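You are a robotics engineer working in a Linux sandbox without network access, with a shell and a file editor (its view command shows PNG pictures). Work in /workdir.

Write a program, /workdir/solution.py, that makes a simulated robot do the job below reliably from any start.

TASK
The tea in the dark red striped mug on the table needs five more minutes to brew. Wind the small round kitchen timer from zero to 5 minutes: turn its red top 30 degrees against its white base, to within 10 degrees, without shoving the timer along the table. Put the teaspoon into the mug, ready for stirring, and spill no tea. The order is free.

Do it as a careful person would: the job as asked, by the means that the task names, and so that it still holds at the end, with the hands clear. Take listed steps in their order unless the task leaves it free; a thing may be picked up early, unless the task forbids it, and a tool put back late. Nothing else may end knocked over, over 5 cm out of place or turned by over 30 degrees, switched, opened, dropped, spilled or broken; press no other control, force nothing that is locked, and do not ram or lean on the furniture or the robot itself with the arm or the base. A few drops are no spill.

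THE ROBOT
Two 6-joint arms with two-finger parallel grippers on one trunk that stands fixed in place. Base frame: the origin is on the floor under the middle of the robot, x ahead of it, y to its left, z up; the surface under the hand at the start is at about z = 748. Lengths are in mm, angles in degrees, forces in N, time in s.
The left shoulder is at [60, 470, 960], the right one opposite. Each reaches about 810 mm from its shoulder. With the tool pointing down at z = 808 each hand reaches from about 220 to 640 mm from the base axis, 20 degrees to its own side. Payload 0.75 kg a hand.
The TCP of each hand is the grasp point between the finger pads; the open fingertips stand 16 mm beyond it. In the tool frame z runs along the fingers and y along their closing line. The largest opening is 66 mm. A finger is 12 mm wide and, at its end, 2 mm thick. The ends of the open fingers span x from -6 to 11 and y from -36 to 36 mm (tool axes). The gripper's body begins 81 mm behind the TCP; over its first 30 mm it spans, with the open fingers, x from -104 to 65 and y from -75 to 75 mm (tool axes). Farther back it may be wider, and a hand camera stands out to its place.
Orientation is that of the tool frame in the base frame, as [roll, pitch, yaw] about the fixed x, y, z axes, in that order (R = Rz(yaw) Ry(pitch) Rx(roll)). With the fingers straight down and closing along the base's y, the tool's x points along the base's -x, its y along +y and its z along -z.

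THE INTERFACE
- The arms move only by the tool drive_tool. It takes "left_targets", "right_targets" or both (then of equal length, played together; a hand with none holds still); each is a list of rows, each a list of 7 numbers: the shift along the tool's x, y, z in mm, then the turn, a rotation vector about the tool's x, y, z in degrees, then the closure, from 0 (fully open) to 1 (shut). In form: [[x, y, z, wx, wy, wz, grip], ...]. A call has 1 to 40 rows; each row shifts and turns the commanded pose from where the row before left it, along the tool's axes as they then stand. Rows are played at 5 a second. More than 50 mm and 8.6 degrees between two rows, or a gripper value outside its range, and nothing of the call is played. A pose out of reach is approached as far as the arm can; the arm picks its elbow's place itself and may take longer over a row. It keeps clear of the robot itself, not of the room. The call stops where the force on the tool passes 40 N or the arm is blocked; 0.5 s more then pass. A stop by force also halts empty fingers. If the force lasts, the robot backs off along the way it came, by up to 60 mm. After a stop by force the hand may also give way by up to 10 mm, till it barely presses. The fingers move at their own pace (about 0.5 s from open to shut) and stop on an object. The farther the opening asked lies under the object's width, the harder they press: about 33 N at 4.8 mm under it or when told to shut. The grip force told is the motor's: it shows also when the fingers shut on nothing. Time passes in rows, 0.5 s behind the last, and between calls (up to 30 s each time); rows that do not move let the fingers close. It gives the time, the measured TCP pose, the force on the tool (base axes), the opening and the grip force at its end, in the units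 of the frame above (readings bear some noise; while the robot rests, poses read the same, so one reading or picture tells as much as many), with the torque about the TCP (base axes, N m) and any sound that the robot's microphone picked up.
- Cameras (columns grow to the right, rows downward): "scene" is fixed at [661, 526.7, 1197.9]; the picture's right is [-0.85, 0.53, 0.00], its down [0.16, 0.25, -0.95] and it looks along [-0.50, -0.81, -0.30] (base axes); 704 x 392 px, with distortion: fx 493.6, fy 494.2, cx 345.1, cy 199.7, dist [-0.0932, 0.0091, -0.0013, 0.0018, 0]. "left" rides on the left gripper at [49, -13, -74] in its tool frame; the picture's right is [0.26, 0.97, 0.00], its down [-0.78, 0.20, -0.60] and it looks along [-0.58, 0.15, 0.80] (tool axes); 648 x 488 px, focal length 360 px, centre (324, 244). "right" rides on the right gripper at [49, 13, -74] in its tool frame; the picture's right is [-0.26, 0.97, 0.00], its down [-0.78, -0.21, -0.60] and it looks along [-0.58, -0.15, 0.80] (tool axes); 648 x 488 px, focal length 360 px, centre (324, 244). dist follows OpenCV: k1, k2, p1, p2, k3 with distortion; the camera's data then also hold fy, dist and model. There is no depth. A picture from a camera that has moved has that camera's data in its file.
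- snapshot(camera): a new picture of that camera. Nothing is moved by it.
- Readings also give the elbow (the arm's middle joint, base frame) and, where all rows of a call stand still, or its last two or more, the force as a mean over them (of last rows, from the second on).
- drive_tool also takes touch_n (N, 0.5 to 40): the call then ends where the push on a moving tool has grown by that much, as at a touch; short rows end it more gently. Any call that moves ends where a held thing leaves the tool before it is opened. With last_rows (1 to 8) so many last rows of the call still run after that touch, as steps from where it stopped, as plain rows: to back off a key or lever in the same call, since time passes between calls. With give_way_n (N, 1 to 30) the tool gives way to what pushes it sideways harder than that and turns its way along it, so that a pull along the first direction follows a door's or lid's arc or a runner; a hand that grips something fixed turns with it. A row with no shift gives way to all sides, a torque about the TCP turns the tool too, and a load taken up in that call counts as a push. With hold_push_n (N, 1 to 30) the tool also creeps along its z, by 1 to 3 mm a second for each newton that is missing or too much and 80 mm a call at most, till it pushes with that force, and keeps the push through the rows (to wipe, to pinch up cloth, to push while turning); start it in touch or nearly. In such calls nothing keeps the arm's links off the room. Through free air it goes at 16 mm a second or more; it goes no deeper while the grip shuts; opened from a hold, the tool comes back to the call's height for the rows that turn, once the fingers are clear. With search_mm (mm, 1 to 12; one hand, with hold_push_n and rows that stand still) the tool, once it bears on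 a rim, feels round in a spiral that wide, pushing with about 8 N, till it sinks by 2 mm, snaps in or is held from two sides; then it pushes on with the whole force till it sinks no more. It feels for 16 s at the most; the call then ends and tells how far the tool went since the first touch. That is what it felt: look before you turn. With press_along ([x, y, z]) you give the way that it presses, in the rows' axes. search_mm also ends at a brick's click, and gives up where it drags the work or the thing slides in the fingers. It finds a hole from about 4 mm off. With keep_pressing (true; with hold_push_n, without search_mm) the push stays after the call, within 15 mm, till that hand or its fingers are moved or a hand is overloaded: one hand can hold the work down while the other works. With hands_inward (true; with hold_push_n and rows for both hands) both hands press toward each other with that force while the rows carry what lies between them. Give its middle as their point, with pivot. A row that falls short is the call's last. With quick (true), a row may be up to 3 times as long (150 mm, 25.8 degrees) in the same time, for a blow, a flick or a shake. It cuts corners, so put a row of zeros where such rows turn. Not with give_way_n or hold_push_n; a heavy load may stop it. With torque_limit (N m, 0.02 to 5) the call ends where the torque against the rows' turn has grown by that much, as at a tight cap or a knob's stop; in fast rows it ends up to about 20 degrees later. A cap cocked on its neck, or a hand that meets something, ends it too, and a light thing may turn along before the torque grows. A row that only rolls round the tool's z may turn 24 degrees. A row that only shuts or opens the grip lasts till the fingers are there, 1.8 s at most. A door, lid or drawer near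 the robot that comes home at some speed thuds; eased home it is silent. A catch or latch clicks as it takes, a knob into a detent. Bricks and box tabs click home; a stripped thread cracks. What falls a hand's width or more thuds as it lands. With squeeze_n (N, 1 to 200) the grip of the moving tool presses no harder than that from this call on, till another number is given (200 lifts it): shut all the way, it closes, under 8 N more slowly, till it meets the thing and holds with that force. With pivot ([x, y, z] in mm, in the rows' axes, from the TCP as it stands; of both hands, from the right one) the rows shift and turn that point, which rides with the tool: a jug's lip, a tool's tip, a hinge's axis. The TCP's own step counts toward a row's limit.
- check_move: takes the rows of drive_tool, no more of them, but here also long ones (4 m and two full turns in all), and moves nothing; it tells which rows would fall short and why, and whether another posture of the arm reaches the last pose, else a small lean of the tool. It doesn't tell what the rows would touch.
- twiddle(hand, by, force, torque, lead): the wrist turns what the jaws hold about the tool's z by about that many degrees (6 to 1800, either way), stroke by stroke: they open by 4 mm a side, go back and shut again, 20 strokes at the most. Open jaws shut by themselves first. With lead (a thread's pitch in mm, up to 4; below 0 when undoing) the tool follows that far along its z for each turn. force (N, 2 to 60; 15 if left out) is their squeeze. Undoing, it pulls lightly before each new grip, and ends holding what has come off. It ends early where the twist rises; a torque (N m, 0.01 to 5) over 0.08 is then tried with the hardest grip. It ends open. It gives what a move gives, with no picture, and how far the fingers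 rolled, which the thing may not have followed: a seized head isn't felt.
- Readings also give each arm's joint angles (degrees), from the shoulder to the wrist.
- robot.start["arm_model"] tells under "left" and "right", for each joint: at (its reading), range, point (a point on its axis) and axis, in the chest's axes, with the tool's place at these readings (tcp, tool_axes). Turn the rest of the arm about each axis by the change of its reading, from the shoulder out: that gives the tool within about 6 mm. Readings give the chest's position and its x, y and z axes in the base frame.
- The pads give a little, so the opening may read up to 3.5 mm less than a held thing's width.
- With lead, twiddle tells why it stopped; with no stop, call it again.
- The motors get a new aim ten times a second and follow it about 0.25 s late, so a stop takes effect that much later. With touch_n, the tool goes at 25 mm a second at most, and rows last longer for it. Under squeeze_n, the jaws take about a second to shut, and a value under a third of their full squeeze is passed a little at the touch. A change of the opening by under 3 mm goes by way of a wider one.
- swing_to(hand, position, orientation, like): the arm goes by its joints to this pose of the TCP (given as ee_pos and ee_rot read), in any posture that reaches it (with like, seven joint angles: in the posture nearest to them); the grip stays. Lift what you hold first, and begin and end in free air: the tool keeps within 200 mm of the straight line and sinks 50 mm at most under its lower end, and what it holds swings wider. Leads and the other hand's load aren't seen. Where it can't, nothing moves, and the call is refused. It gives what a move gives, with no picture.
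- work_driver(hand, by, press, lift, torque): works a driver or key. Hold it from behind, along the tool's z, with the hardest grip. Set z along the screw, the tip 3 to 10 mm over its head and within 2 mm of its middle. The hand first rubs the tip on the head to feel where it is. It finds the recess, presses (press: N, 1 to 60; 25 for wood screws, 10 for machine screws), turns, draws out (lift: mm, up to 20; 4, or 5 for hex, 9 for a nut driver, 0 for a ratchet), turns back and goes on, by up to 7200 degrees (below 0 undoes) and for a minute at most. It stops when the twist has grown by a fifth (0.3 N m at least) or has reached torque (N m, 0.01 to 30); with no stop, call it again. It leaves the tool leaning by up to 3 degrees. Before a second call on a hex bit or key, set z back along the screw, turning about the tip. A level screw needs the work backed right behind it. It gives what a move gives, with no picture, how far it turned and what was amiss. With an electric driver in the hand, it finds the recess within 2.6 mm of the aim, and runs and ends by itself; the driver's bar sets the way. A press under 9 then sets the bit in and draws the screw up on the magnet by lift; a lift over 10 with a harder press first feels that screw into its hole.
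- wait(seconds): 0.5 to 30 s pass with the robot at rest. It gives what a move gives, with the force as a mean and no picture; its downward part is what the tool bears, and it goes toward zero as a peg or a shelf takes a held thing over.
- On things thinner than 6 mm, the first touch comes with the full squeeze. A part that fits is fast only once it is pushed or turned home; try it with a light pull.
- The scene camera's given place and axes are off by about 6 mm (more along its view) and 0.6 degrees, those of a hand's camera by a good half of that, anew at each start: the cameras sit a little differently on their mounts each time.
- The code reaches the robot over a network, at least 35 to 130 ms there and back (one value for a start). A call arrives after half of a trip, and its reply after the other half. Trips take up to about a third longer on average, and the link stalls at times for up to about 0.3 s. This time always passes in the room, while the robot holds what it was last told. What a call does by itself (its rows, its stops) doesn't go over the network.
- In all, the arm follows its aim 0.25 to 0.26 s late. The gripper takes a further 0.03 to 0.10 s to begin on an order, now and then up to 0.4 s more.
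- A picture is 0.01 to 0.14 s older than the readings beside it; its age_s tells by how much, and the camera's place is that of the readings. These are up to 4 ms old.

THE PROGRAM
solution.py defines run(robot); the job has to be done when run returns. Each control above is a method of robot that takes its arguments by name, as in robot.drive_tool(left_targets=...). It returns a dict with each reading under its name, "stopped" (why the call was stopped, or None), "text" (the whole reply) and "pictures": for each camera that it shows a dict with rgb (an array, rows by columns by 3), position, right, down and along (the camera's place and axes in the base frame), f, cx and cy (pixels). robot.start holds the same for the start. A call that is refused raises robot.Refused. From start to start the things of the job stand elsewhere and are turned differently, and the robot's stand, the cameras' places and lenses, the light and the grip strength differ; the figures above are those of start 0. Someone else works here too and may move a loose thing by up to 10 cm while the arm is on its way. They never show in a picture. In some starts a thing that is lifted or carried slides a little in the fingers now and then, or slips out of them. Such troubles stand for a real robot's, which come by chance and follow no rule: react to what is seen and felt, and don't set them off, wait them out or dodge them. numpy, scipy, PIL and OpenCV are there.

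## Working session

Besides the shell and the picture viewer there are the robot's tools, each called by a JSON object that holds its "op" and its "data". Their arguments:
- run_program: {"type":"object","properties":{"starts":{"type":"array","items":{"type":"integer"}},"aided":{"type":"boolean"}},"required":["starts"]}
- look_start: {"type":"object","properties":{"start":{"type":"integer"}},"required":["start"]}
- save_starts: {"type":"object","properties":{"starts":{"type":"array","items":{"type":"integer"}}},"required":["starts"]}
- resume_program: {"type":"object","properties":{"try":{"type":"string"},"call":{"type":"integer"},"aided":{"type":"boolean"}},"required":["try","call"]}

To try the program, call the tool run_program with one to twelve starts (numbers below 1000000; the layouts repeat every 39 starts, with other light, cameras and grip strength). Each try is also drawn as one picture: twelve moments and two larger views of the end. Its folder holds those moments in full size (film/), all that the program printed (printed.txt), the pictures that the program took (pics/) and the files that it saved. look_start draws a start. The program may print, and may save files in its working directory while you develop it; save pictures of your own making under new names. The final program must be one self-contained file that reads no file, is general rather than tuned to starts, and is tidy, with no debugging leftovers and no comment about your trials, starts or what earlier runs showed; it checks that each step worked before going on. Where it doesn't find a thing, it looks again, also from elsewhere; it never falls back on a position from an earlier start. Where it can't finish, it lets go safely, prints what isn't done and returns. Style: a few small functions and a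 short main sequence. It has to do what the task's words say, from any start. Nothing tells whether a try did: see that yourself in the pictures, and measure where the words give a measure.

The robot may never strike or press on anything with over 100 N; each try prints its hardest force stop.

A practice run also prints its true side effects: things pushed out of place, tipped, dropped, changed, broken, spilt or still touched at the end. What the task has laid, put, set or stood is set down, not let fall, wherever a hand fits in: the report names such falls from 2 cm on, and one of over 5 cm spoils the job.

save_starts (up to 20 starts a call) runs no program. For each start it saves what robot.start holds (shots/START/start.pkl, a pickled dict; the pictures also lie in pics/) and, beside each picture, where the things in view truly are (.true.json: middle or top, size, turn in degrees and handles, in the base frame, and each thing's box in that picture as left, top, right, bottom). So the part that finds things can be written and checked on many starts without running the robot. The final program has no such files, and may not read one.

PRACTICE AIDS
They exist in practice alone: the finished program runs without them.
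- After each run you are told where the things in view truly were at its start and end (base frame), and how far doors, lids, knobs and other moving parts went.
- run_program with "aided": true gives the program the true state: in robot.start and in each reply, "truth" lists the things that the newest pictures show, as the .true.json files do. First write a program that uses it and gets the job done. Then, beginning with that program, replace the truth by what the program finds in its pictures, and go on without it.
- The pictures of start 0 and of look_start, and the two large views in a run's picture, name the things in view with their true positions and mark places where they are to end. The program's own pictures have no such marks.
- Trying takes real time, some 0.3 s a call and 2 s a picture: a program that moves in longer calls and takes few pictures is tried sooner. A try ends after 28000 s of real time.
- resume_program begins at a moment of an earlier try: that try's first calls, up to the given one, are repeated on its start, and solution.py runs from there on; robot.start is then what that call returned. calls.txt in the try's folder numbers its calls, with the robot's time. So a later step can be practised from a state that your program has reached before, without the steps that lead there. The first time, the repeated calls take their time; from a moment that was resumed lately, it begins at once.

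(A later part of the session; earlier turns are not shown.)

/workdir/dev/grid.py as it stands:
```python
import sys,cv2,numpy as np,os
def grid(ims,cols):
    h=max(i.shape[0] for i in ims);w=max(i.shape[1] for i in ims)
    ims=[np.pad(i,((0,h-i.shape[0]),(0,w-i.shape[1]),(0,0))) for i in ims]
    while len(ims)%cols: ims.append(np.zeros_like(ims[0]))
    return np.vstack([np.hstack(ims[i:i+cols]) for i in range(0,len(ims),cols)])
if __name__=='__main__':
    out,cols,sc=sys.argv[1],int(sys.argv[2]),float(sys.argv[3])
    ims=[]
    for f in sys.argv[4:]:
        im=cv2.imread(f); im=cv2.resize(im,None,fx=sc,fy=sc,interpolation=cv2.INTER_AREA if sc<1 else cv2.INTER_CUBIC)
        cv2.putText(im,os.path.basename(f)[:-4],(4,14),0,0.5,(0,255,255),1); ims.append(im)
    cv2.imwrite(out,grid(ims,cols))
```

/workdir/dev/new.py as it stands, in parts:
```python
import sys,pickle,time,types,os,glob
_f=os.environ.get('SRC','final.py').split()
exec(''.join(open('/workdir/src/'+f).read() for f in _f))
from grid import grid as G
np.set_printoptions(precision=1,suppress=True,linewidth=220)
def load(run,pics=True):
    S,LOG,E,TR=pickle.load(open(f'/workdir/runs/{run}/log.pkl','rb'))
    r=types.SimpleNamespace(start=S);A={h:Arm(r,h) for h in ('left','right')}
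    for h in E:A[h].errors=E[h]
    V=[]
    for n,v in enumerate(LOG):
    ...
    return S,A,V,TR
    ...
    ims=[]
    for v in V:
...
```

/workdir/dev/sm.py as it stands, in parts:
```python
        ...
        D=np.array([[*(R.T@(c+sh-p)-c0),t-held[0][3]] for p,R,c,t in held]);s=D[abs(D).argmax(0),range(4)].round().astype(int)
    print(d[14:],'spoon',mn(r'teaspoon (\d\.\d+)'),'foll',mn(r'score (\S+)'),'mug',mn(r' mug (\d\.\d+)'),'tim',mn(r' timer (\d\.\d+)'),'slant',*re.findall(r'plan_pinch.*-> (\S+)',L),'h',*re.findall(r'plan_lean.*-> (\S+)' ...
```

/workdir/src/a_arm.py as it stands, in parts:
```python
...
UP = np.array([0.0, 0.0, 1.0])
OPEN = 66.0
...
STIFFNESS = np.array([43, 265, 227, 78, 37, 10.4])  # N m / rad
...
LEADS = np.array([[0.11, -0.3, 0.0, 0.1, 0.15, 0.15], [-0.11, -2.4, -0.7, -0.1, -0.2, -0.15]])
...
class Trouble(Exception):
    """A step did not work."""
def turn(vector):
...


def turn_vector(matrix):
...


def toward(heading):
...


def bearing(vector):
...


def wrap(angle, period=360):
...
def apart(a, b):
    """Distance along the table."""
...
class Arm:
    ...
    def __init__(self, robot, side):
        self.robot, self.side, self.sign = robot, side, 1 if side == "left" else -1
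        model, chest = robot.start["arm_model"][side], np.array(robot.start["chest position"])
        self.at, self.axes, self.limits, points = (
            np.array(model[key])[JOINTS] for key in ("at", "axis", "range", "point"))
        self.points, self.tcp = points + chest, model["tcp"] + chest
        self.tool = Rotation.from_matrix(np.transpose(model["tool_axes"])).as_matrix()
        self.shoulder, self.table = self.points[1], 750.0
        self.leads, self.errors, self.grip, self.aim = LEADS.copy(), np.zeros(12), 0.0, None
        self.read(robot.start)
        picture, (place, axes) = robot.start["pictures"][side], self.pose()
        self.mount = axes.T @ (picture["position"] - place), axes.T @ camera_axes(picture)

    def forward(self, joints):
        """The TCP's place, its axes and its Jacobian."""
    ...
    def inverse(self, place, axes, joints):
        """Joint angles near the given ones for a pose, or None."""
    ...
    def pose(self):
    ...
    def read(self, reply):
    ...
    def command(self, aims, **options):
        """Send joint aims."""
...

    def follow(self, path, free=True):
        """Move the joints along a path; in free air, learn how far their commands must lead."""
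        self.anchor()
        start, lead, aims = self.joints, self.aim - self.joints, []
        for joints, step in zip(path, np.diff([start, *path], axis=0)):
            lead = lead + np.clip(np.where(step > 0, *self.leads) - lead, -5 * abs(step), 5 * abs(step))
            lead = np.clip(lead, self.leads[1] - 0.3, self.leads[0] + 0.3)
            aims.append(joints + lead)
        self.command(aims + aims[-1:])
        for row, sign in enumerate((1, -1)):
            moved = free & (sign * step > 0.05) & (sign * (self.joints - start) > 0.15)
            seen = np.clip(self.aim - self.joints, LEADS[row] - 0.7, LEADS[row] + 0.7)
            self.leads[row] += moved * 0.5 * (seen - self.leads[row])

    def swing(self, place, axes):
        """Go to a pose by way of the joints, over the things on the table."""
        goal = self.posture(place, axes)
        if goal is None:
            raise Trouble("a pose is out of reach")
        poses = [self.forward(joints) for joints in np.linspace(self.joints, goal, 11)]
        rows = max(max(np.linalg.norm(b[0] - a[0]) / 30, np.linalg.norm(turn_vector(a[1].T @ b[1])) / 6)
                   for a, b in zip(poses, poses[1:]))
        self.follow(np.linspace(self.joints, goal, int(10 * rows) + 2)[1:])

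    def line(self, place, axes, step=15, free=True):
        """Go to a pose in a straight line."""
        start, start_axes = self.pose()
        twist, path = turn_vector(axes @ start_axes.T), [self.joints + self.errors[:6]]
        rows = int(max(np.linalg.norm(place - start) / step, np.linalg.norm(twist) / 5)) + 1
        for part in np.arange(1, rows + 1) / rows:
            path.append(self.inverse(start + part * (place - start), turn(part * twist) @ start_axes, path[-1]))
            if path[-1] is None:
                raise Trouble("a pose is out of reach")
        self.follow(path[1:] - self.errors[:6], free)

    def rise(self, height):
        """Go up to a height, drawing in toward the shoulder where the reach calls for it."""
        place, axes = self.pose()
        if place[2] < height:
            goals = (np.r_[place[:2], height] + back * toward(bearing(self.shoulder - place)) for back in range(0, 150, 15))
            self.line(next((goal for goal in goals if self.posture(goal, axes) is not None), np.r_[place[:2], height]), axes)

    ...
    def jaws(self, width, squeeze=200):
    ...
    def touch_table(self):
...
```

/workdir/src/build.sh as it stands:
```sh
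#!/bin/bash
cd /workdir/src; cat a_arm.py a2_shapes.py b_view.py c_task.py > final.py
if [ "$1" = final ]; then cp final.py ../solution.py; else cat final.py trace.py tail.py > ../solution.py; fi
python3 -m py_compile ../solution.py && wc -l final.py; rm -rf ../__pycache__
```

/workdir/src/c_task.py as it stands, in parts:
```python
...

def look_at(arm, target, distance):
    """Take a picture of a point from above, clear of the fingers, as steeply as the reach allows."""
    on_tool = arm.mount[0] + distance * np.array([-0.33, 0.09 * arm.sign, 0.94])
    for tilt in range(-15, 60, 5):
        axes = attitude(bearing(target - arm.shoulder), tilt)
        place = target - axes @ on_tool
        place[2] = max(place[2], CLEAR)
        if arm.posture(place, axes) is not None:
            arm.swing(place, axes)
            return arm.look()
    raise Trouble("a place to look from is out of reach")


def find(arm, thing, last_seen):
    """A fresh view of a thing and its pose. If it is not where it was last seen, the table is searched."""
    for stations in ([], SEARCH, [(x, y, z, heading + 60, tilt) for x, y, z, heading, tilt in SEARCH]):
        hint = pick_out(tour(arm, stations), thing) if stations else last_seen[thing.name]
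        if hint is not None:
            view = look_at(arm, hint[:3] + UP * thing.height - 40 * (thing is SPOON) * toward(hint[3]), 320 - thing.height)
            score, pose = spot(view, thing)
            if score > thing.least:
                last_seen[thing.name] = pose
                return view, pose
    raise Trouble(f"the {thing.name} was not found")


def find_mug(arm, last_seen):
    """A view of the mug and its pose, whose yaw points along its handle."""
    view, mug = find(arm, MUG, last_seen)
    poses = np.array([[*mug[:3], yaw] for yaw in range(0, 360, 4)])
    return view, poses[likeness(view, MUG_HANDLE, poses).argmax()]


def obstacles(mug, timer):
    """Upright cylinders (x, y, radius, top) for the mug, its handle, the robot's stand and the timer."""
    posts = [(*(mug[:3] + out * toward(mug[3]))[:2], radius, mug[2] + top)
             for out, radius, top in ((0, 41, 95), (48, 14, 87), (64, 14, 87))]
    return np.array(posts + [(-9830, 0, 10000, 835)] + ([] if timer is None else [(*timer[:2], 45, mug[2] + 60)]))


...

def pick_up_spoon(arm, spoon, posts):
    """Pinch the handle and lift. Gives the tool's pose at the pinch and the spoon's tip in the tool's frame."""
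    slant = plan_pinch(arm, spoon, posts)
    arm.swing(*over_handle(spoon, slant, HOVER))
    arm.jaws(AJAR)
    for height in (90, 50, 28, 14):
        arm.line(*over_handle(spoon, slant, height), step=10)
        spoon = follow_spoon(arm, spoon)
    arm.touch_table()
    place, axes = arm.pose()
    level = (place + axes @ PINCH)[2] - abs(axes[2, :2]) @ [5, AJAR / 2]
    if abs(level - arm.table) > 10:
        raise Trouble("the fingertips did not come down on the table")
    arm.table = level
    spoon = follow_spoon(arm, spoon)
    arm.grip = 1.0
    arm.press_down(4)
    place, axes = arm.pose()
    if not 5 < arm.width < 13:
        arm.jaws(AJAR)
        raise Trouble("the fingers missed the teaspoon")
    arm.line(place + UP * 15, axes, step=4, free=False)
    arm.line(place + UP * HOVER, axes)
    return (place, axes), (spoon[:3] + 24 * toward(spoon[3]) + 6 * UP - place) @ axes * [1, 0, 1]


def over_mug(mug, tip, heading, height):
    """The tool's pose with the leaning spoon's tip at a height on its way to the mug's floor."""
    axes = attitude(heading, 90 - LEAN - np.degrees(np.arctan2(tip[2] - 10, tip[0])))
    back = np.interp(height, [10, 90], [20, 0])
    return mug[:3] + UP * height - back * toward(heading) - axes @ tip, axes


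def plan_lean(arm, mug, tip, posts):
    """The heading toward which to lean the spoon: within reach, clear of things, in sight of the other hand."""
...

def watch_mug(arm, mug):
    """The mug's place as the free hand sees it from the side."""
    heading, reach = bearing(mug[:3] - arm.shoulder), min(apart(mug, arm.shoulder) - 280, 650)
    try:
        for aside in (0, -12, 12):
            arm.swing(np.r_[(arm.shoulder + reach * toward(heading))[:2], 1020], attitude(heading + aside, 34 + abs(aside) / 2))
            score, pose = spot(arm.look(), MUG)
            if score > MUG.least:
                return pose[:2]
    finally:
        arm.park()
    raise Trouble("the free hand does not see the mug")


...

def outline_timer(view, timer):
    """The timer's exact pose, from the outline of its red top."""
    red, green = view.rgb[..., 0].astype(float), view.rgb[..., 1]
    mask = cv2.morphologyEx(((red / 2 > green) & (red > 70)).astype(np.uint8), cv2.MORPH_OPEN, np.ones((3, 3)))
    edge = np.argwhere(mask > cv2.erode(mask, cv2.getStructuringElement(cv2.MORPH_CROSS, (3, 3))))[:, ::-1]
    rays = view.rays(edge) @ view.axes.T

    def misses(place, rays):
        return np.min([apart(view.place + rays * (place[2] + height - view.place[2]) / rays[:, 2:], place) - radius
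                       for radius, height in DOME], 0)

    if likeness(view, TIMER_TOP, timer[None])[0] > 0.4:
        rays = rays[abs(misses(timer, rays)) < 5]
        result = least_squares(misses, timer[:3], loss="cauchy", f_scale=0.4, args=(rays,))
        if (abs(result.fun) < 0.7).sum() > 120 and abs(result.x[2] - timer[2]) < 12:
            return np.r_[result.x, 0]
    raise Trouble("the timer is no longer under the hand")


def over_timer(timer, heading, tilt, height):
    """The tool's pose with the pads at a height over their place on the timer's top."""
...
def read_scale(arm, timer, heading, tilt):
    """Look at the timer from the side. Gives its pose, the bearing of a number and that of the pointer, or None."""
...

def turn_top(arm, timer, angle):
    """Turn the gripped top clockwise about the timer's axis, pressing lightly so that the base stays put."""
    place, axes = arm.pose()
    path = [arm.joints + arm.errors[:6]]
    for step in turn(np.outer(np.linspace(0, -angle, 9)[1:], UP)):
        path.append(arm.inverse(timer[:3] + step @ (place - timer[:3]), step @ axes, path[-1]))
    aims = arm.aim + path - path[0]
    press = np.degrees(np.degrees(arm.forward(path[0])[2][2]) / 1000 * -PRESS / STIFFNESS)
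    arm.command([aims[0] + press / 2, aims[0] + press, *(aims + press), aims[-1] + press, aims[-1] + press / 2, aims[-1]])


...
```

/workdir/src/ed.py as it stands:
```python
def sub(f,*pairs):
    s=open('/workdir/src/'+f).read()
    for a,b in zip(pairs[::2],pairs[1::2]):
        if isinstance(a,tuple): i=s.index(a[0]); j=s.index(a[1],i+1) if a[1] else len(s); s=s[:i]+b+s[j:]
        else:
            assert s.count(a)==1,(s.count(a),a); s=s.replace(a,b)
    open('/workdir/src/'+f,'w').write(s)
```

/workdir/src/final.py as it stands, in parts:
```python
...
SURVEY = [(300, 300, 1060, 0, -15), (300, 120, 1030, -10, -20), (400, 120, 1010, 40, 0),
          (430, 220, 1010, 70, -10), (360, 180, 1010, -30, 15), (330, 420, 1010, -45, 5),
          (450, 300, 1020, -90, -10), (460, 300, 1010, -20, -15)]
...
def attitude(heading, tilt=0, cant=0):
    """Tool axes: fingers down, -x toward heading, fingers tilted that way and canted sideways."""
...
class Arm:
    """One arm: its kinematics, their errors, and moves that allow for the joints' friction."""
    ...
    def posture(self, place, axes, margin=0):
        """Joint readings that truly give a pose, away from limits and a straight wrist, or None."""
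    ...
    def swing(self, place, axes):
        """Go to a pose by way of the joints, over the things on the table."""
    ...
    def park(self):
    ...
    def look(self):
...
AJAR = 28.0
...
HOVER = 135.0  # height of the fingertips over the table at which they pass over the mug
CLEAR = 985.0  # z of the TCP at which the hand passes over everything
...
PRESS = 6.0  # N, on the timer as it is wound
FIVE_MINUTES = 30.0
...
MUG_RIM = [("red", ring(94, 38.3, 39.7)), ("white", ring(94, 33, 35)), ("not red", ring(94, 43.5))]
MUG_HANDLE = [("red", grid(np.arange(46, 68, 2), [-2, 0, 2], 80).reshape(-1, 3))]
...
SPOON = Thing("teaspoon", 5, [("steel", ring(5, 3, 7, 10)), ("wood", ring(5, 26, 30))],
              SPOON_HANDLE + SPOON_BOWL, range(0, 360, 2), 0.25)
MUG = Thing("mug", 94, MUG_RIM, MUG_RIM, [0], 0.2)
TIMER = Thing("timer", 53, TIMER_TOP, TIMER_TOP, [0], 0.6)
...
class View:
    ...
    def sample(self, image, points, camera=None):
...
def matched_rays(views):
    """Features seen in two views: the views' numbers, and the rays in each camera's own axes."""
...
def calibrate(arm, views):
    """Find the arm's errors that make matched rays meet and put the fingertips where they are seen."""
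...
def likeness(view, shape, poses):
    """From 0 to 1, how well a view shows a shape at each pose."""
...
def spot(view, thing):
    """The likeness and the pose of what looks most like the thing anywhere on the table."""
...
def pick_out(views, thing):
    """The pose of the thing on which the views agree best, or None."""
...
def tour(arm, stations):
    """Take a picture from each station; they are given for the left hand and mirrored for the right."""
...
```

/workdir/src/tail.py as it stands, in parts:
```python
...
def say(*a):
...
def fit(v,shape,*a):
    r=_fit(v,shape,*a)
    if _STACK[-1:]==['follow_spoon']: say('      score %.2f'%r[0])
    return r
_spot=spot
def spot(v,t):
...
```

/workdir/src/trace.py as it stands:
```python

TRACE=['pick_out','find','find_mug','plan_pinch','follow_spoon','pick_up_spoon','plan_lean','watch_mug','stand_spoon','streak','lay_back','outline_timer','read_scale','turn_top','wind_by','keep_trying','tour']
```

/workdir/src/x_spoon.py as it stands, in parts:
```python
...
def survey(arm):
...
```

```bash
cd /workdir/dev; cat > tp.py <<'E'
from new import *
def resect(a,base,v):
    views=base+[v];i,j,ri,rj=matched_rays(views);k=j==len(base);i,j,ri,rj=i[k],j[k],ri[k],rj[k]
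    P,Ax=map(np.array,zip(*[(w.place,w.axes) for w in base]));A_=np.einsum('nij,nj->ni',Ax[i],ri)
    def cam(x): return v.place+x[:3],turn(x[3:])@v.axes
    def miss(x):
        p,R=cam(x);b=rj@R.T;aa,ab=np.cross(p-P[i],A_),np.cross(p-P[i],b)
        return v.focal*(aa*b).sum(1)/np.sqrt((aa**2+ab**2).sum(1))
    x=np.zeros(6)
    for s in(40,20,10,5,2,1,.7,.5):
        w=1/s/(1+(miss(x)/2/s)**2);x=least_squares(lambda x:np.r_[w*miss(x),x/[20,20,20,5,5,5]],x,max_nfev=4).x
    return x,(abs(miss(x))<1).sum()
if __name__=='__main__':
  for run in sys.argv[1:]:
    S,A,V,TR=load(run,lambda n,v:n<16 or v['tag'].endswith(('find','watch_mug')))
    for v in V[16:]:
        x,n=resect(v.arm,[w for w in V[:16] if w.arm is v.arm],v);h=turn(UP*-bearing(v.place-v.arm.shoulder))
        print(run[-2:],v.n,v.arm.side[0],v.joints.round(),h@x[:3],h@x[3:],n)
E
python3 tp.py 013_start45 013_start57; for n in 042 059 071 106; do cat ../runs/013_start45/pics/${n}_*.json | tr -d ' \n' | sed 's/"right".*"cy"//'; echo; done
```

```text
45 16 r [ 19.  58.  13.   3. 124.  -5.] [ 4.5  0.1 20.3] [-0.5 -5.8  0.4] 329
45 23 r [ 19.  54.  20.   3. 120.  -5.] [-0.2  0.2 13.1] [-0.3 -4.   0.3] 357
45 24 l [58. 37. 50.  0. 63. -0.] [ 35.4  -2.8 -27.9] [ 1.  -0.3 -3. ] 22
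45 25 r [ 38.  50.  28.   2. 102.  -5.] [ -5.   -2.  -15.4] [-0.5 -0.   0.7] 67
45 28 r [ 19.  42.  41.   3. 111.  -5.] [-1.3  0.5 -0.4] [-0.1 -0.1  0.1] 453
45 29 l [57. 39. 46.  0. 65. -0.] [ -7.2  14.  -18.6] [-0.1 -2.3 -2.6] 28
45 30 r [38. 40. 45.  2. 89. -4.] [ 1.  -3.8 -1.8] [ 0.4 -0.1  0.4] 83
45 36 l [57. 39. 45.  0. 65. -0.] [ 3.4  3.3 14.7] [-0.4  0.7 -3.1] 21
45 37 r [ 19.  54.  19.   3. 121.  -5.] [-6.4  2.6  5.3] [-0.4 -2.7  0.1] 364
45 38 l [ 50.  40.  45.   0. 108.   1.] [-5.9 -4.5 13. ] [ 0.2  0.6 -0.5] 29
57 16 r [44. 41. 44.  2. 74. -3.] [  4.9 -10.5   4.4] [1.  0.7 1. ] 38
57 17 l [ 44. -10. 116.  -0.  42.  -1.] [2.  4.8 9.5] [-1.2  0.6  0. ] 137
57 18 r [ 43.  42.  40.   2. 102.  -2.] [12.3 18.9 -1.3] [-3.   1.9 -0.8] 42
57 24 l [ 44. -10. 116.  -0.  42.  -1.] [-0.5  8.2  5.8] [-1.   0.3 -0.5] 132
57 25 r [44. 51. 24.  2. 89. -3.] [  4.  -10.6  -7.7] [ 0.2 -0.3  1.2] 23
57 26 l [ 29.  53.  20.  -0. 118.  -0.] [ -1.6 -15.5  -4.5] [ 2.3 -0.7  0.7] 30
{"position":[436.1,-331.9,1100.6],:244.0,"age_s":0.035}
{"position":[223.5,-64.0,1104.0],:244.0,"age_s":0.022}
{"position":[454.8,-145.3,1044.8],:244.0,"age_s":0.038}
{"position":[561.4,-182.9,838.0],:244.0,"age_s":0.029}
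```

```bash
cd /workdir/dev; cat > t2.py <<'E'
from new import *
from multiprocessing import Pool
def f(d):
    S,A,V,TR=load(os.path.basename(d),lambda n,v:v['tag'].endswith('find_mug>find') or 8<=n<16)
    t=[t for t in S['truth'] if t['name']=='red mug'][0];out=[]
    for v in V:
        s,m=spot(v,MUG)
        if s>.3 or v.n>15:
            P=np.array([[*m[:3], yaw] for yaw in range(0, 360, 4)]);out.append((v.n,v.joints[2],s,*m[:2]))
    o=np.array(out);ref=np.median(o[o[:,0]<16,3:],0)
    yaw=P[likeness(v,MUG_HANDLE,P).argmax()][3]
    el=[(tag.split('>')[-1][:5],r['right_joint angles'][3],r['left_joint angles'][3]) for n,k,tag,r in TR if k!='snapshot']
    mins={k:min(min(e[1:]) for e in el if e[0]==k) for k in {e[0] for e in el}&{'stand','pick_','wind_','read_'}}
    return f"{d[-2:]} shift {(ref-(t['centre']-18.5*toward(yaw))[:2]).round()} "+' '.join(f'e{e:.0f}:{(np.array([x,y])-ref).round()}' for n,e,s,x,y in o if n>15)+f' {mins}'
with Pool(4) as p: print('\n'.join(p.map(f,sorted(glob.glob('/workdir/runs/01[23]_*')))))
E
OMP_NUM_THREADS=1 python3 t2.py
```

```text
40 shift [-3.  3.] e56:[-0.  0.] e55:[-1.  0.] {'read_': 108.9, 'pick_': 81.0, 'wind_': 75.7, 'stand': 106.2}
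42 shift [-7. 11.] e42:[-1.  1.] e43:[-0.  1.] e44:[-1.  1.] {'read_': 70.2, 'pick_': 104.5, 'wind_': 36.5}
43 shift [ 17. -26.] e30:[-1. -0.] {'read_': 109.0, 'wind_': 75.3}
43 shift [ 17. -26.] e30:[-0.  0.] e28:[-0. -0.] {'read_': 108.6, 'pick_': 63.0, 'wind_': 74.8, 'stand': 72.0}
44 shift [ 4. -2.] e31:[ 1. -0.] e33:[ 1. -0.] {'read_': 108.3, 'pick_': 94.2, 'wind_': 76.5, 'stand': 87.5}
45 shift [ 17. -10.] e13:[-36.  -8.] e20:[-21.  -5.] e41:[-0.  0.] e19:[-10.  -1.] {'read_': 106.6, 'pick_': 39.4, 'wind_': 72.4, 'stand': 89.3}
46 shift [ 3. -9.] e35:[-1.  1.] e36:[-1.  0.] {'read_': 108.3, 'pick_': 89.0, 'wind_': 97.5, 'stand': 37.8}
47 shift [ 5. -1.] e53:[-2.  1.] e53:[-2.  1.] {'read_': 68.1, 'pick_': 105.4, 'wind_': 31.8, 'stand': 108.6}
48 shift [  6. -13.] e48:[-1.  1.] e48:[-0.  0.] {'read_': 109.0, 'pick_': 108.6, 'wind_': 79.9, 'stand': 108.6}
49 shift [-9. -7.] e40:[1. 4.] e28:[1. 4.] {'read_': 108.2, 'pick_': 70.8, 'wind_': 108.2, 'stand': 43.3}
57 shift [ 3. -6.] e44:[-2.  0.] e24:[-1.  1.] {'read_': 100.8, 'pick_': 25.3, 'wind_': 63.7, 'stand': 41.3}
```

```bash
cd /workdir/src; cat > x_elbow.py <<'E'

def run(robot):
    left, arm = Arm(robot, "left"), Arm(robot, "right")
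    left.park(); views = tour(arm, SURVEY); calibrate(arm, views)
    mug = pick_out(views, MUG); h = bearing(mug[:3]-arm.shoulder)
    for tilt in (-15, -3):
        out=[]
        for e in (50,40,32,28,25,22,19.5,17.5,22,28):
            axes = attitude(h, tilt); best=None
            for r in np.arange(300,640,.5):
                p=np.r_[(arm.shoulder+r*toward(h))[:2],985]
                if r%4 and best is None: continue
                q=arm.posture(p,axes)
                if q is not None and q[2]<e+8: best=p
                if best is not None and (q is None or q[2]<e+.6): break
            arm.swing(best,axes); v=arm.look(); s,m=_spot(v,MUG)
            out.append(f'e{v.joints[2]:.0f}w{v.joints[4]:.0f}:{(m-mug)[:3]@toward(h):.0f}')
        print(*out)
E
cat final.py x_elbow.py trace.py tail.py > ../solution.py
```

```text
(no output)
```

{"op": "run_program", "data": {"starts": [45,43,84], "aided": true}}

```text
start 45: the program ran to its end; ended at 42 s after 33 calls; force stops 0; side effects: none; picture: runs/014_start45/film.png
truly, at the start (base frame, mm): dial middle [387.0, 82.0, 796.0], turned to 0.0 degrees (shut 0.0, open 355.0); teaspoon middle [558.0, -82.0, 752.0], turned 18.0 degrees; red mug middle [552.0, -313.0, 796.0], turned -67.0 degrees; kitchen timer middle [387.0, 82.0, 765.0], turned -177.0 degrees; lid middle [350.0, 392.0, 941.0], turned -90.0 degrees; orange juice bottle middle [350.0, 392.0, 847.0], turned -90.0 degrees
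truly, at the end (base frame, mm): dial middle [387.0, 82.0, 796.0], turned to 0.0 degrees (shut 0.0, open 355.0); teaspoon middle [558.0, -82.0, 752.0], turned 18.0 degrees; red mug middle [552.0, -313.0, 796.0], turned -67.0 degrees; lid middle [350.0, 392.0, 941.0], turned -90.0 degrees; orange juice bottle middle [350.0, 392.0, 847.0], turned -90.0 degrees; satsuma middle [722.0, -290.0, 783.0], turned -8.0 degrees; kitchen scale tare button middle [694.0, -125.0, 767.0], slid to -0.0 (shut 0.0, open 2.0); apple middle [788.0, -328.0, 788.0], turned 86.0 degrees; fruit bowl middle [770.0, -290.0, 772.0], turned 90.0 degrees; apple middle [795.0, -252.0, 788.0], turned 33.0 degrees; kitchen scale middle [780.0, -70.0, 757.0], turned -90.0 degrees
truly, parts that move: dial turns from 0 (shut) to 355 (open) degrees: 0 at the start, 0 to 0 on the way, 0 at the end; kitchen scale tare button slides from 0 (shut) to 2 (open) mm: -0 at the start, -0 to -0 on the way, -0 at the end
); v=arm.look(); s,m=_spot(v,MUG)
    ~~~~~~~~~^^^^^^^^^^^
  File "solution.py", line 172, in swing
    goal = self.posture(place, axes)
  File "solution.py", line 107, in posture
    guess = np.array([-self.sign * bearing(place - self.shoulder), 10, 90, 0, 80, 0])
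                                           ~~~~~~^~~~~~~~~~~~~~~
TypeError: unsupported operand type(s) for -: 'NoneType' and 'float'

start 43: the program ran to its end; ended at 59 s after 59 calls; force stops 0; side effects: none; picture: runs/014_start43/film.png
truly, at the start (base frame, mm): dial middle [420.0, 114.0, 796.0], turned to 0.0 degrees (shut 0.0, open 355.0); teaspoon middle [433.0, -174.0, 752.0], turned -100.0 degrees; red mug middle [587.0, -173.0, 796.0], turned -74.0 degrees; kitchen timer middle [420.0, 114.0, 765.0], turned -31.0 degrees; lid middle [318.0, 480.0, 941.0], turned -90.0 degrees; orange juice bottle middle [318.0, 480.0, 847.0], turned -90.0 degrees
truly, at the end (base frame, mm): dial middle [420.0, 114.0, 796.0], turned to 0.0 degrees (shut 0.0, open 355.0); teaspoon middle [433.0, -174.0, 752.0], turned -100.0 degrees; red mug middle [587.0, -173.0, 796.0], turned -74.0 degrees; lid middle [318.0, 480.0, 941.0], turned -90.0 degrees; orange juice bottle middle [318.0, 480.0, 847.0], turned -90.0 degrees; satsuma middle [772.0, -240.0, 783.0], turned -8.0 degrees; kitchen scale tare button middle [744.0, -75.0, 767.0], slid to -0.0 (shut 0.0, open 2.0); fruit bowl middle [820.0, -240.0, 772.0], turned 90.0 degrees; apple middle [845.0, -202.0, 788.0], turned 33.0 degrees; apple middle [838.0, -278.0, 788.0], turned 86.0 degrees; kitchen timer middle [420.0, 114.0, 765.0], turned -31.0 degrees; kitchen scale middle [830.0, -20.0, 757.0], turned -90.0 degrees
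truly, parts that move: dial turns from 0 (shut) to 355 (open) degrees: 0 at the start, 0 to 0 on the way, 0 at the end; kitchen scale tare button slides from 0 (shut) to 2 (open) mm: -0 at the start, -0 to -0 on the way, -0 at the end
e51w110:-0 e40w114:-0 e33w118:-0 e29w119:-0 e26w121:-0 e20w124:-0 e20w124:-0 e20w124:-0 e23w122:-1 e29w119:-1
e51w98:-1 e42w102:-1 e33w106:-0 e29w108:-0 e25w110:-0 e22w112:-0 e19w113:-1 e18w114:-0 e23w111:-1 e29w108:-0

start 84: the program ran to its end; ended at 40 s after 33 calls; force stops 0; side effects: none; picture: runs/014_start84/film.png
truly, at the start (base frame, mm): dial middle [387.0, 82.0, 796.0], turned to 0.0 degrees (shut 0.0, open 355.0); teaspoon middle [558.0, -82.0, 752.0], turned 18.0 degrees; red mug middle [551.0, -313.0, 796.0], turned -67.0 degrees; kitchen timer middle [387.0, 82.0, 765.0], turned -177.0 degrees; lid middle [350.0, 392.0, 941.0], turned -90.0 degrees; orange juice bottle middle [350.0, 392.0, 847.0], turned -90.0 degrees; bread bin lid middle [685.0, 250.0, 864.0], turned to -0.0 degrees (shut 0.0, open 78.0)
truly, at the end (base frame, mm): dial middle [387.0, 82.0, 796.0], turned to 0.0 degrees (shut 0.0, open 355.0); teaspoon middle [558.0, -82.0, 752.0], turned 18.0 degrees; red mug middle [551.0, -313.0, 796.0], turned -67.0 degrees; lid middle [350.0, 392.0, 941.0], turned -90.0 degrees; orange juice bottle middle [350.0, 392.0, 847.0], turned -90.0 degrees; satsuma middle [722.0, -290.0, 783.0], turned -8.0 degrees; kitchen scale tare button middle [694.0, -125.0, 767.0], slid to -0.0 (shut 0.0, open 2.0); apple middle [788.0, -328.0, 788.0], turned 86.0 degrees; fruit bowl middle [770.0, -290.0, 772.0], turned 90.0 degrees; apple middle [794.0, -252.0, 788.0], turned 33.0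 degrees; kitchen scale middle [780.0, -70.0, 757.0], turned -90.0 degrees
truly, parts that move: dial turns from 0 (shut) to 355 (open) degrees: 0 at the start, 0 to 0 on the way, 0 at the end; bread bin lid turns from 0 (shut) to 78 (open) degrees: -0 at the start, -0 to -0 on the way, -0 at the end; kitchen scale tare button slides from 0 (shut) to 2 (open) mm: -0 at the start, -0 to -0 on the way, -0 at the end
); v=arm.look(); s,m=_spot(v,MUG)
    ~~~~~~~~~^^^^^^^^^^^
  File "solution.py", line 172, in swing
    goal = self.posture(place, axes)
  File "solution.py", line 107, in posture
    guess = np.array([-self.sign * bearing(place - self.shoulder), 10, 90, 0, 80, 0])
                                           ~~~~~~^~~~~~~~~~~~~~~
TypeError: unsupported operand type(s) for -: 'NoneType' and 'float'
```

```bash
cd /workdir/dev; cat > t3.py <<'E'
from tp import *
for run in ('014_start45','014_start84'):
    S,A,V,TR=load(run);print(A['right'].errors)
    for v in V[8:]:
        x,n=resect(v.arm,V[:8],v);h=turn(UP*-bearing(v.place-v.arm.shoulder))
        print(run[-2:],v.n,v.joints.round(),h@x[:3],h@x[3:],n,spot(v,MUG)[1][:2])
E
python3 t3.py
```

```text
[ 0.  -0.2  0.  -2.5 -3.3  5.9  0.   0.5  0.3  2.6 -2.2 -1.5]
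45 8 [ 18.  37.  50.   2. 111.  -6.] [-0.6  0.6  0.2] [-0.   0.   0.1] 559 [ 561.6 -305. ]
45 9 [ 18.  43.  40.   2. 116.  -6.] [-1.7  1.1  0.2] [-0.1  0.   0.1] 532 [ 562.1 -304.9]
45 10 [ 18.  47.  32.   2. 119.  -6.] [-4.3  1.9  0. ] [-0.1 -0.1  0.1] 510 [ 562.6 -304.7]
45 11 [ 18.  50.  27.   3. 122.  -6.] [-3.7  1.4 -0.5] [-0.2  0.   0.2] 482 [ 563.3 -304.2]
45 12 [ 18.  51.  24.   3. 123.  -6.] [-2.7  0.  -1.2] [-0.1  0.1  0.2] 480 [ 564.2 -303.4]
45 13 [ 18.  52.  23.   3. 124.  -6.] [-4.8  0.6 -1.3] [-0.2  0.   0.3] 465 [ 565.1 -303.2]
45 14 [ 18.  53.  21.   2. 125.  -6.] [-7.1  0.4 -1.4] [-0.2 -0.   0.4] 494 [ 565.8 -302.9]
[-0.   0.2 -0.5 -2.6 -3.   5.9 -0.   0.2  0.2 -5.   0.1  1.2]
84 8 [ 18.  37.  51.   3. 110.  -6.] [-0.   0.2 -0.4] [-0.1 -0.1  0. ] 363 [ 560.4 -306.2]
84 9 [ 18.  42.  41.   2. 115.  -6.] [ 1.5 -0.6 -1.5] [-0.1  0.   0.1] 339 [ 560.5 -305.9]
84 10 [ 18.  46.  34.   3. 118.  -6.] [-2.8  0.2 -0.7] [-0.1 -0.2  0.2] 289 [ 560.7 -305.5]
84 11 [ 18.  49.  29.   2. 120.  -6.] [-1.7 -0.1 -1.2] [-0.1 -0.1  0.1] 294 [ 561.2 -305.2]
84 12 [ 18.  50.  27.   3. 122.  -6.] [-2.1 -0.7 -1. ] [-0.1 -0.1  0.3] 308 [ 561.8 -304.8]
84 13 [ 18.  52.  23.   3. 123.  -6.] [-3.4 -0.8 -1.4] [-0.1 -0.1  0.4] 279 [ 562.6 -304.4]
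84 14 [ 18.  52.  22.   3. 124.  -6.] [-3.9 -0.8 -1.9] [-0.2 -0.1  0.4] 297 [ 562.9 -304.1]
```

```bash
cd /workdir; cat > solution.py <<'E'
import numpy as np, cv2
def run(robot):
    def orange():
        p=robot.snapshot(camera='right')['pictures']['right'];im=p['rgb'].astype(float)
        m=(im[...,0]>170)&(im[...,0]>1.7*im[...,1])&(im[...,2]<40);m[:200]=0;m[310:]=0
        return np.median(np.argwhere(m),0),p['position']
    for k in range(3):
        print(orange());r=robot.wait(seconds=1);print(r['right_joint angles'],r['right_wrist_force'],r['right_torque'])
    robot.snapshot(camera='scene')
E
```

```text
(no output)
```

{"op": "resume_program", "data": {"try": "013_start45", "call": 37, "aided": true}}

```text
start 45: the program ran to its end; ended at 73 s after 7 calls; force stops 0; side effects: none; picture: runs/015_start45/film.png
truly, at the start (base frame, mm): dial middle [387.0, 82.0, 796.0], turned to 0.0 degrees (shut 0.0, open 355.0); teaspoon middle [558.0, -82.0, 752.0], turned 18.0 degrees; red mug middle [552.0, -313.0, 796.0], turned -67.0 degrees; kitchen timer middle [387.0, 82.0, 765.0], turned -177.0 degrees; lid middle [350.0, 392.0, 941.0], turned -90.0 degrees; orange juice bottle middle [350.0, 392.0, 847.0], turned -90.0 degrees
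truly, at the end (base frame, mm): dial middle [387.0, 82.0, 796.0], turned to 0.0 degrees (shut 0.0, open 355.0); teaspoon middle [558.0, -82.0, 752.0], turned 18.0 degrees; red mug middle [552.0, -313.0, 796.0], turned -67.0 degrees; lid middle [350.0, 392.0, 941.0], turned -90.0 degrees; satsuma middle [722.0, -290.0, 783.0], turned -8.0 degrees; orange juice bottle middle [350.0, 392.0, 847.0], turned -90.0 degrees; kitchen scale tare button middle [694.0, -125.0, 767.0], slid to -0.0 (shut 0.0, open 2.0); fruit bowl middle [770.0, -290.0, 772.0], turned 90.0 degrees; apple middle [788.0, -328.0, 788.0], turned 86.0 degrees; apple middle [795.0, -252.0, 788.0], turned 33.0 degrees; kitchen scale middle [780.0, -70.0, 757.0], turned -90.0 degrees; kitchen timer middle [387.0, 82.0, 765.0], turned -177.0 degrees
truly, parts that move: dial turns from 0 (shut) to 355 (open) degrees: 0 at the start, 0 to 0 on the way, 0 at the end; bread bin lid turns from 0 (shut) to 78 (open) degrees: -0 at the start, -0 to -0 on the way, -0 at the end; kitchen scale tare button slides from 0 (shut) to 2 (open) mm: -0 at the start, -0 to -0 on the way, -0 at the end
(array([280., 316.]), array([ 517.9, -298.5, 1058.2]))
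[19.0, 58.3, 0.0, 13.9, 2.7, 123.3, -5.1] [9.7, 3.4, -3.3] [-0.21, 0.25, 0.0]
  return _methods._mean(a, axis=axis, dtype=dtype,
  ret = um.true_divide(
(array([nan, nan]), array([ 519.8, -297.8, 1050.5]))
[19.0, 58.2, 0.0, 14.4, 2.7, 123.3, -5.1] [11.4, 4.7, -2.4] [-0.2, 0.28, -0.01]
(array([nan, nan]), array([ 519.8, -297.9, 1050.2]))
[19.0, 58.1, 0.0, 14.4, 2.7, 123.3, -5.1] [10.0, 3.8, -2.7] [-0.18, 0.26, -0.04]
```

```bash
cd /workdir/dev
python3 - <<'E'
import pickle,glob,json,numpy as np
for d in sorted(glob.glob('/workdir/shots/*'),key=lambda s:int(s.split('/')[-1])):
    T={}
    for f in glob.glob(d+'/pics/*.true.json'):
        j=json.load(open(f));j=j if isinstance(j,list) else j.get('things',j)
        for t in j:T[t['name']]=t
    g=lambda n:np.array(T[n].get('centre',T[n].get('top'))[:2]).astype(int) if n in T else None
    print(d.split('/')[-1],'timer',g('kitchen timer'),'spoon',g('teaspoon'),'mug',g('red mug'),'bin',g('bread bin lid'),'scale',g('kitchen scale'),'bottle',g('orange juice bottle'),set(T)-{'kitchen timer','teaspoon','red mug','bread bin lid','kitchen scale','orange juice bottle','dial','lid','apple','satsuma','fruit bowl','kitchen scale tare button','bread bin'} or '')
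E
```

```text
0 timer [319  13] spoon [ 487 -168] mug [ 428 -288] bin None scale None bottle [350 263] 
1 timer [314  33] spoon [ 497 -180] mug [ 490 -355] bin [635 150] scale None bottle [300 261] 
2 timer [456 -23] spoon [ 352 -337] mug [ 493 -196] bin [635 200] scale None bottle [300 284] 
3 timer [556  70] spoon [ 329 -145] mug [ 534 -261] bin None scale None bottle [350 303] 
4 timer [420 114] spoon [ 433 -174] mug [ 587 -173] bin None scale None bottle None 
5 timer [394  98] spoon [ 388 -147] mug [ 519 -191] bin [634 250] scale None bottle [300 376] 
6 timer [387  82] spoon [558 -82] mug [ 551 -313] bin [685 250] scale None bottle [350 392] 
7 timer [359 156] spoon [ 337 -102] mug [ 545 -197] bin None scale None bottle [335 380] 
8 timer [513 -20] spoon [ 327 -288] mug [ 499 -327] bin [635 200] scale None bottle [300 194] 
9 timer None spoon [ 263 -186] mug [ 507 -347] bin [635 200] scale None bottle [300 323] 
10 timer [300 172] spoon [ 374 -131] mug [540 -27] bin [685 250] scale None bottle [287 430] 
11 timer [399 -43] spoon [ 286 -218] mug [ 504 -157] bin None scale None bottle [289 330] 
12 timer [496 118] spoon [ 557 -163] mug [ 538 -363] bin None scale None bottle [350 323] 
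13 timer None spoon [ 326 -171] mug [ 433 -323] bin None scale None bottle [300 246] 
14 timer [326   9] spoon [ 386 -249] mug [ 539 -130] bin [685 250] scale None bottle [350 329] 
15 timer [382 122] spoon [ 394 -174] mug [529 -86] bin [635 250] scale None bottle [341 430] 
16 timer [444  26] spoon [ 390 -104] mug [ 490 -290] bin [635 200] scale None bottle [300 340] 
17 timer [338 130] spoon [ 378 -229] mug [523  -5] bin None scale None bottle [304 430] 
18 timer [528 223] spoon [486 -92] mug [545  16] bin None scale None bottle [328 480] 
19 timer [356  46] spoon [ 359 -304] mug [ 581 -212] bin None scale None bottle [350 326] 
```

```bash
cd /workdir/src; cp final.py ../dev/final_013b.py; python3 - <<'E'
from ed import sub
sub('a_arm.py',
'''        self.leads, self.errors, self.grip, self.aim = LEADS.copy(), np.zeros(12), 0.0, None
''','''        self.leads, self.errors, self.grip = LEADS.copy(), np.zeros(12), 0.0
        self.aim = self.picked_at = None
''',
'''    def follow(self, path, free=True):
        """Move the joints along a path; in free air, learn how far their commands must lead."""''',
'''    def follow(self, path, free=True, rest=1):
        """Move the joints along a path; in free air, learn how far their commands must lead."""''',
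'self.command(aims + aims[-1:])','self.command(aims + aims[-1:] * rest)',
'''"""Go to a pose by way of the joints, over the things on the table."""''','''"""Go to a pose by way of the joints, over the things on the table, and let the arm settle."""''',
'int(10 * rows) + 2)[1:])','int(10 * rows) + 2)[1:], rest=5)',
('    def line(self','    def rise('),'''    def path(self, poses):
        """Joint readings that lead through poses, from where the arm stands."""
        path = [self.joints + self.errors[:6]]
        for place, axes in poses:
            path.append(self.inverse(place, axes, path[-1]))
            if path[-1] is None:
                raise Trouble("a pose is out of reach")
        return path[1:] - self.errors[:6]

    def line(self, place, axes, step=15, free=True):
        """Go to a pose in a straight line."""
        start, start_axes = self.pose()
        shift, twist = place - start, turn_vector(axes @ start_axes.T)
        parts = np.linspace(0, 1, int(max(np.linalg.norm(shift) / step, np.linalg.norm(twist) / 5)) + 2)[1:]
        self.follow(self.path((start + part * shift, turn(part * twist) @ start_axes) for part in parts), free)

''')
sub('c_task.py',
('def look_at','def find('),'''def survey(left, right, last_seen):
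    """Calibrate both arms, and note where the things are."""
    views = []
    for arm in (left, right):
        views += tour(arm, SURVEY)
        calibrate(arm, views[-len(SURVEY):])
        arm.park()
    for thing in (SPOON, MUG, TIMER):
        last_seen[thing.name] = pick_out(views, thing)


def look_at(arm, target, distance):
    """Take a picture of a point from above, clear of the fingers, as steeply as the reach allows."""
    on_tool = arm.mount[0] + distance * np.array([-0.3, 0.05 * arm.sign, 0.95])
    for tilt in range(-15, 60, 5):
        axes = attitude(bearing(target - arm.shoulder), tilt)
        place = target - axes @ on_tool
        place[2] = max(place[2], CLEAR)
        if arm.posture(place, axes, margin=13) is not None:
            arm.swing(place, axes)
            return arm.look()
    raise Trouble("a place to look from is out of reach")


''',
('def find_mug','def obstacles'),'''def mug_pose(view):
    """The mug's pose in a view of it; the yaw points along its handle."""
    place = spot(view, MUG)[1][:3]
    poses = np.array([[*place, yaw] for yaw in range(0, 360, 4)])
    return poses[likeness(view, MUG_HANDLE, poses).argmax()]


''',
'''    """Pinch the handle and lift. Gives the tool's pose at the pinch and the spoon's tip in the tool's frame."""''',
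'''    """Pinch the handle and lift. Gives the spoon's tip in the tool's frame."""''',
('''    if not 5 < arm.width < 13:''','def over_mug'),'''    if not holds_spoon(arm):
        raise Trouble("the fingers missed the teaspoon")
    arm.line(place + UP * 15, axes, step=4, free=False)
    arm.line(place + UP * HOVER, axes)
    if not holds_spoon(arm):
        raise Trouble("the teaspoon did not come up with the hand")
    return (spoon[:3] + 24 * toward(spoon[3]) + 6 * UP - place) @ axes * [1, 0, 1]


''',
'''    arm.grip = 1.0
''','''    arm.grip, arm.picked_at = 1.0, (place, axes)
''',
'def pick_up_spoon','''def holds_spoon(arm):
    return arm.picked_at is not None and 4 < arm.width < 13


def pick_up_spoon''',
('def watch_mug','def outline_timer'),'''def watch_mug(arm, near):
    """The mug's place as the free hand sees it from the side, looking toward a place near it."""
    heading, reach = bearing(near[:3] - arm.shoulder), min(apart(near, arm.shoulder) - 280, 640)
    arm.swing(np.r_[(arm.shoulder + reach * toward(heading))[:2], 1020], attitude(heading, 34))
    return spot(arm.look(), MUG)[1]


def sight_mug(watcher, hand, last_seen):
    """The hand's view of the mug, and a check by the free hand of whether the mug has stayed in its place since."""
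    near = last_seen[MUG.name]
    before = watch_mug(watcher, near)
    watcher.park()
    return find(hand, MUG, last_seen)[0], lambda: apart(watch_mug(watcher, near), before) < 5


def stand_spoon(arm, mug, tip, heading):
    """Lower the spoon from over the mug to its floor, let go and back off."""
    if not holds_spoon(arm):
        raise Trouble("the teaspoon slipped out of the fingers")
    for height, step in ((90, 8), (25, 8), (11, 4)):
        arm.line(*over_mug(mug, tip, heading, height), step=step, free=False)
    arm.jaws(AJAR)
    place, axes = arm.pose()
    arm.line(place - 30 * axes[:, 2] + 15 * UP, axes, step=6, free=False)


def streak(view):
    mug, steps = mug_pose(view)[:3], np.linspace(-50, 22, 20)
    ways = [(at, at + skew) for at in range(0, 360, 4) for skew in range(-24, 25, 12)]
    lines = np.array([mug + 36 * toward(at) + 95 * UP + np.outer(steps, 0.5 * toward(way) + 0.87 * UP)
                      for at, way in ways])
    aside = np.array([[8 * toward(way + 90)] for _, way in ways])
    on, *beside = (np.log(view.sample(view.rgb, lines + side * aside) + 10.0) for side in (0, -1, 1))
    contrast = abs(on - beside).max(3).min(0) * view.sample(view.maps["not red"], lines)
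    return np.percentile(contrast, 40, axis=1).max()


def spoon_in_mug(view):
    """Whether a handle crosses the mug's rim: a streak that differs from what lies on both sides of it."""
    return streak(view) > 0.2


def put_spoon_in_mug(watcher, hand, last_seen):
    """One hand carries the spoon into the mug; the other checks that the mug is still there."""
    if spoon_in_mug(find(hand, MUG, last_seen)[0]) and last_seen[SPOON.name] is None:
        return
    view, mug_stayed = sight_mug(watcher, hand, last_seen)
    tip = pick_up_spoon(hand, find(hand, SPOON, last_seen)[1], obstacles(mug_pose(view), last_seen[TIMER.name]))
    last_seen[SPOON.name] = None
    for _ in range(4):
        mug = mug_pose(view)
        heading = plan_lean(hand, mug, tip, obstacles(mug, last_seen[TIMER.name]))
        hand.swing(*over_mug(mug, tip, heading, 160))
        hand.line(*over_mug(mug, tip, heading, 115))
        if mug_stayed():
            stand_spoon(hand, mug, tip, heading)
            break
        watcher.park()
        hand.rise(CLEAR + 20)
        view, mug_stayed = sight_mug(watcher, hand, last_seen)
    withdraw(watcher, hand)
    if not spoon_in_mug(find(hand, MUG, last_seen)[0]):
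        raise Trouble("the teaspoon is not seen in the mug")


def lay_back(arm):
    """Bring the held spoon down on the table where it was picked up."""
    place, axes = arm.picked_at
    arm.rise(CLEAR + 20)
    arm.swing(place + UP * HOVER, axes)
    arm.line(place + UP * 12, axes, step=8)
    arm.touch_table()


def withdraw(*arms):
    """Let go safely, and take the hands up and away from the table."""
    for arm in arms:
        arm.read(arm.robot.wait(seconds=0.5))
        arm.aim = None
        if holds_spoon(arm):
            lay_back(arm)
        if arm.grip == 1:
            arm.jaws(AJAR if arm.width < AJAR - 5 else OPEN)
        arm.rise(arm.table + HOVER)
        arm.rise(CLEAR)
        arm.grip = 0.0
        arm.park()


''',
('def turn_top',''),'''def grip_top(arm, timer, heading, tilt):
    """Come down over the timer and grip its top. Gives the timer's pose."""
    for height in (50, 35, 25, 18, 11, 5, 0):
        arm.line(*over_timer(timer, heading, tilt, height), step=4 + height / 10)
        if height in (35, 18, 0):
            timer = outline_timer(arm.look(), timer)
    arm.jaws(0, squeeze=25)
    if not 56 < arm.width < 64:
        raise Trouble("the fingers missed the timer's top")
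    return timer


def turn_top(arm, timer, angle):
    """Turn the gripped top clockwise, pressing lightly so that the base stays put; let go and lift off."""
    place, axes = arm.pose()
    steps = turn(np.outer(np.linspace(0, -angle, 9), UP))
    aims = arm.aim - arm.joints + arm.path((timer[:3] + step @ (place - timer[:3]), step @ axes) for step in steps)
    press = np.degrees(np.degrees(arm.forward(arm.joints + arm.errors[:6])[2][2]) / 1000 * -PRESS / STIFFNESS)
    arm.command([aims[0] + press / 2, aims[0] + press, *(aims + press), aims[-1] + press, aims[-1] + press / 2, aims[-1]])
    arm.jaws(OPEN)
    place, axes = arm.pose()
    arm.line(place + UP * 45, axes, step=7, free=False)


def plan_grip(arm, timer):
    """The heading and the least tilt at which the hand can grip and turn the timer's top."""
    heading = bearing(timer[:3] - arm.shoulder)
    for tilt in range(0, 31, 3):
        if all(arm.posture(*over_timer(timer, heading + side, tilt, 50), margin=8) is not None for side in (-16, 16)):
            return heading, tilt
    raise Trouble("the timer is out of reach")


def wind_timer(left, right, last_seen, scale):
    """Wind until the scale shows five minutes. scale keeps the reading and a number's bearing from before a turn."""
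    timer = last_seen[TIMER.name]
    arm = right if timer is not None and timer[1] < 0 else left
    timer = find(arm, TIMER, last_seen)[1]
    heading, tilt = plan_grip(arm, timer)
    arm.swing(*over_timer(timer - np.r_[45 * toward(heading), 0], heading, max(tilt, 20), 130))
    for _ in range(4):
        timer, number, pointer = read_scale(arm, timer, heading, tilt)
        if pointer is not None:
            scale["wound"] = wrap(pointer - number - 25, 60) + 25
        elif scale["number"] is not None:
            scale["wound"] = wrap(scale["wound"] + scale["number"] - number - 25, 60) + 25
        scale["number"] = None
        if abs(scale["wound"] - FIVE_MINUTES) < 4.5:
            return
        angle = FIVE_MINUTES + 1.5 - scale["wound"]
        timer = grip_top(arm, timer, heading + angle / 2, tilt)
        scale["number"] = number
        turn_top(arm, timer, angle)
    raise Trouble("the timer does not come to five minutes")


def keep_trying(step, arms, *arguments):
    """Do a step, starting it afresh after any trouble. Tells whether it got done."""
    for attempt in range(6):
        try:
            if attempt:
                withdraw(*arms)
            step(*arms, *arguments)
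            return True
        except (Trouble, arms[0].robot.Refused) as trouble:
            print(f"{step.__name__}: {trouble}")
    return False


def run(robot):
    arms, last_seen = (Arm(robot, "left"), Arm(robot, "right")), {}
    ready = keep_trying(withdraw, arms) and keep_trying(survey, arms, last_seen)
    if not (ready and keep_trying(put_spoon_in_mug, arms, last_seen)):
        print("Not done: the teaspoon is not in the mug.")
    ready = ready and keep_trying(withdraw, arms)
    if not (ready and keep_trying(wind_timer, arms, last_seen, {"wound": 0.0, "number": None})):
        print("Not done: the timer is not wound to five minutes.")
    if not keep_trying(withdraw, arms):
        print("Not done: the hands are not clear.")
''')
E
cat > trace.py <<'E'
TRACE=['pick_out','find','mug_pose','plan_pinch','follow_spoon','pick_up_spoon','plan_lean','watch_mug','stand_spoon','streak','lay_back','outline_timer','read_scale','turn_top','grip_top','plan_grip','keep_trying','tour','withdraw']
E
./build.sh
```

```text
784 final.py
```

```bash
cd /workdir/src; python3 - <<'E'
from ed import sub
sub('c_task.py',
('def watch_mug','def stand_spoon'),'''def side_view(arm, pose):
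    """Take a picture toward a place from afar, keeping out of the other arm's way."""
    heading, reach = bearing(pose[:3] - arm.shoulder), min(apart(pose, arm.shoulder) - 280, 640)
    arm.swing(np.r_[(arm.shoulder + reach * toward(heading))[:2], 1020], attitude(heading, 34))
    return arm.look()


def sight_mug(watcher, hand, last_seen):
    """The hand's view of the mug, and a function with which the watcher checks that the mug has not moved since."""
    near = last_seen[MUG.name]
    score, place = spot(side_view(watcher, near), MUG)
    watcher.park()

    def mug_stayed():
        score_now, place_now = fit(side_view(watcher, near), MUG_RIM, place, [3, 3, 0, 0])
        return score_now > score / 2 and apart(place_now, place) < 5

    return find(hand, MUG, last_seen)[0], mug_stayed


''',
'''    if spoon_in_mug(find(hand, MUG, last_seen)[0]) and last_seen[SPOON.name] is None:
''','''    view = find(hand, MUG, last_seen)[0]
    if last_seen[SPOON.name] is None and spoon_in_mug(view):
''')
sub('trace.py',"'watch_mug'","'side_view','sight_mug'")
sub('tail.py',"""say('      score %.2f'%r[0])
""","""say('      score %.2f'%r[0])
    if shape is MUG_RIM and a[1][3]==0: say('      stay %.2f'%r[0],r[1],'d=%.1f'%apart(r[1],a[0]))
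""")
E
./build.sh; sed -i "s/'str',\*re.findall/'stay',*re.findall(r'stay (\\\\S+).* d=(\\\\S+)',L),'str',*re.findall/" ../dev/sm.py
```

```text
790 final.py
```

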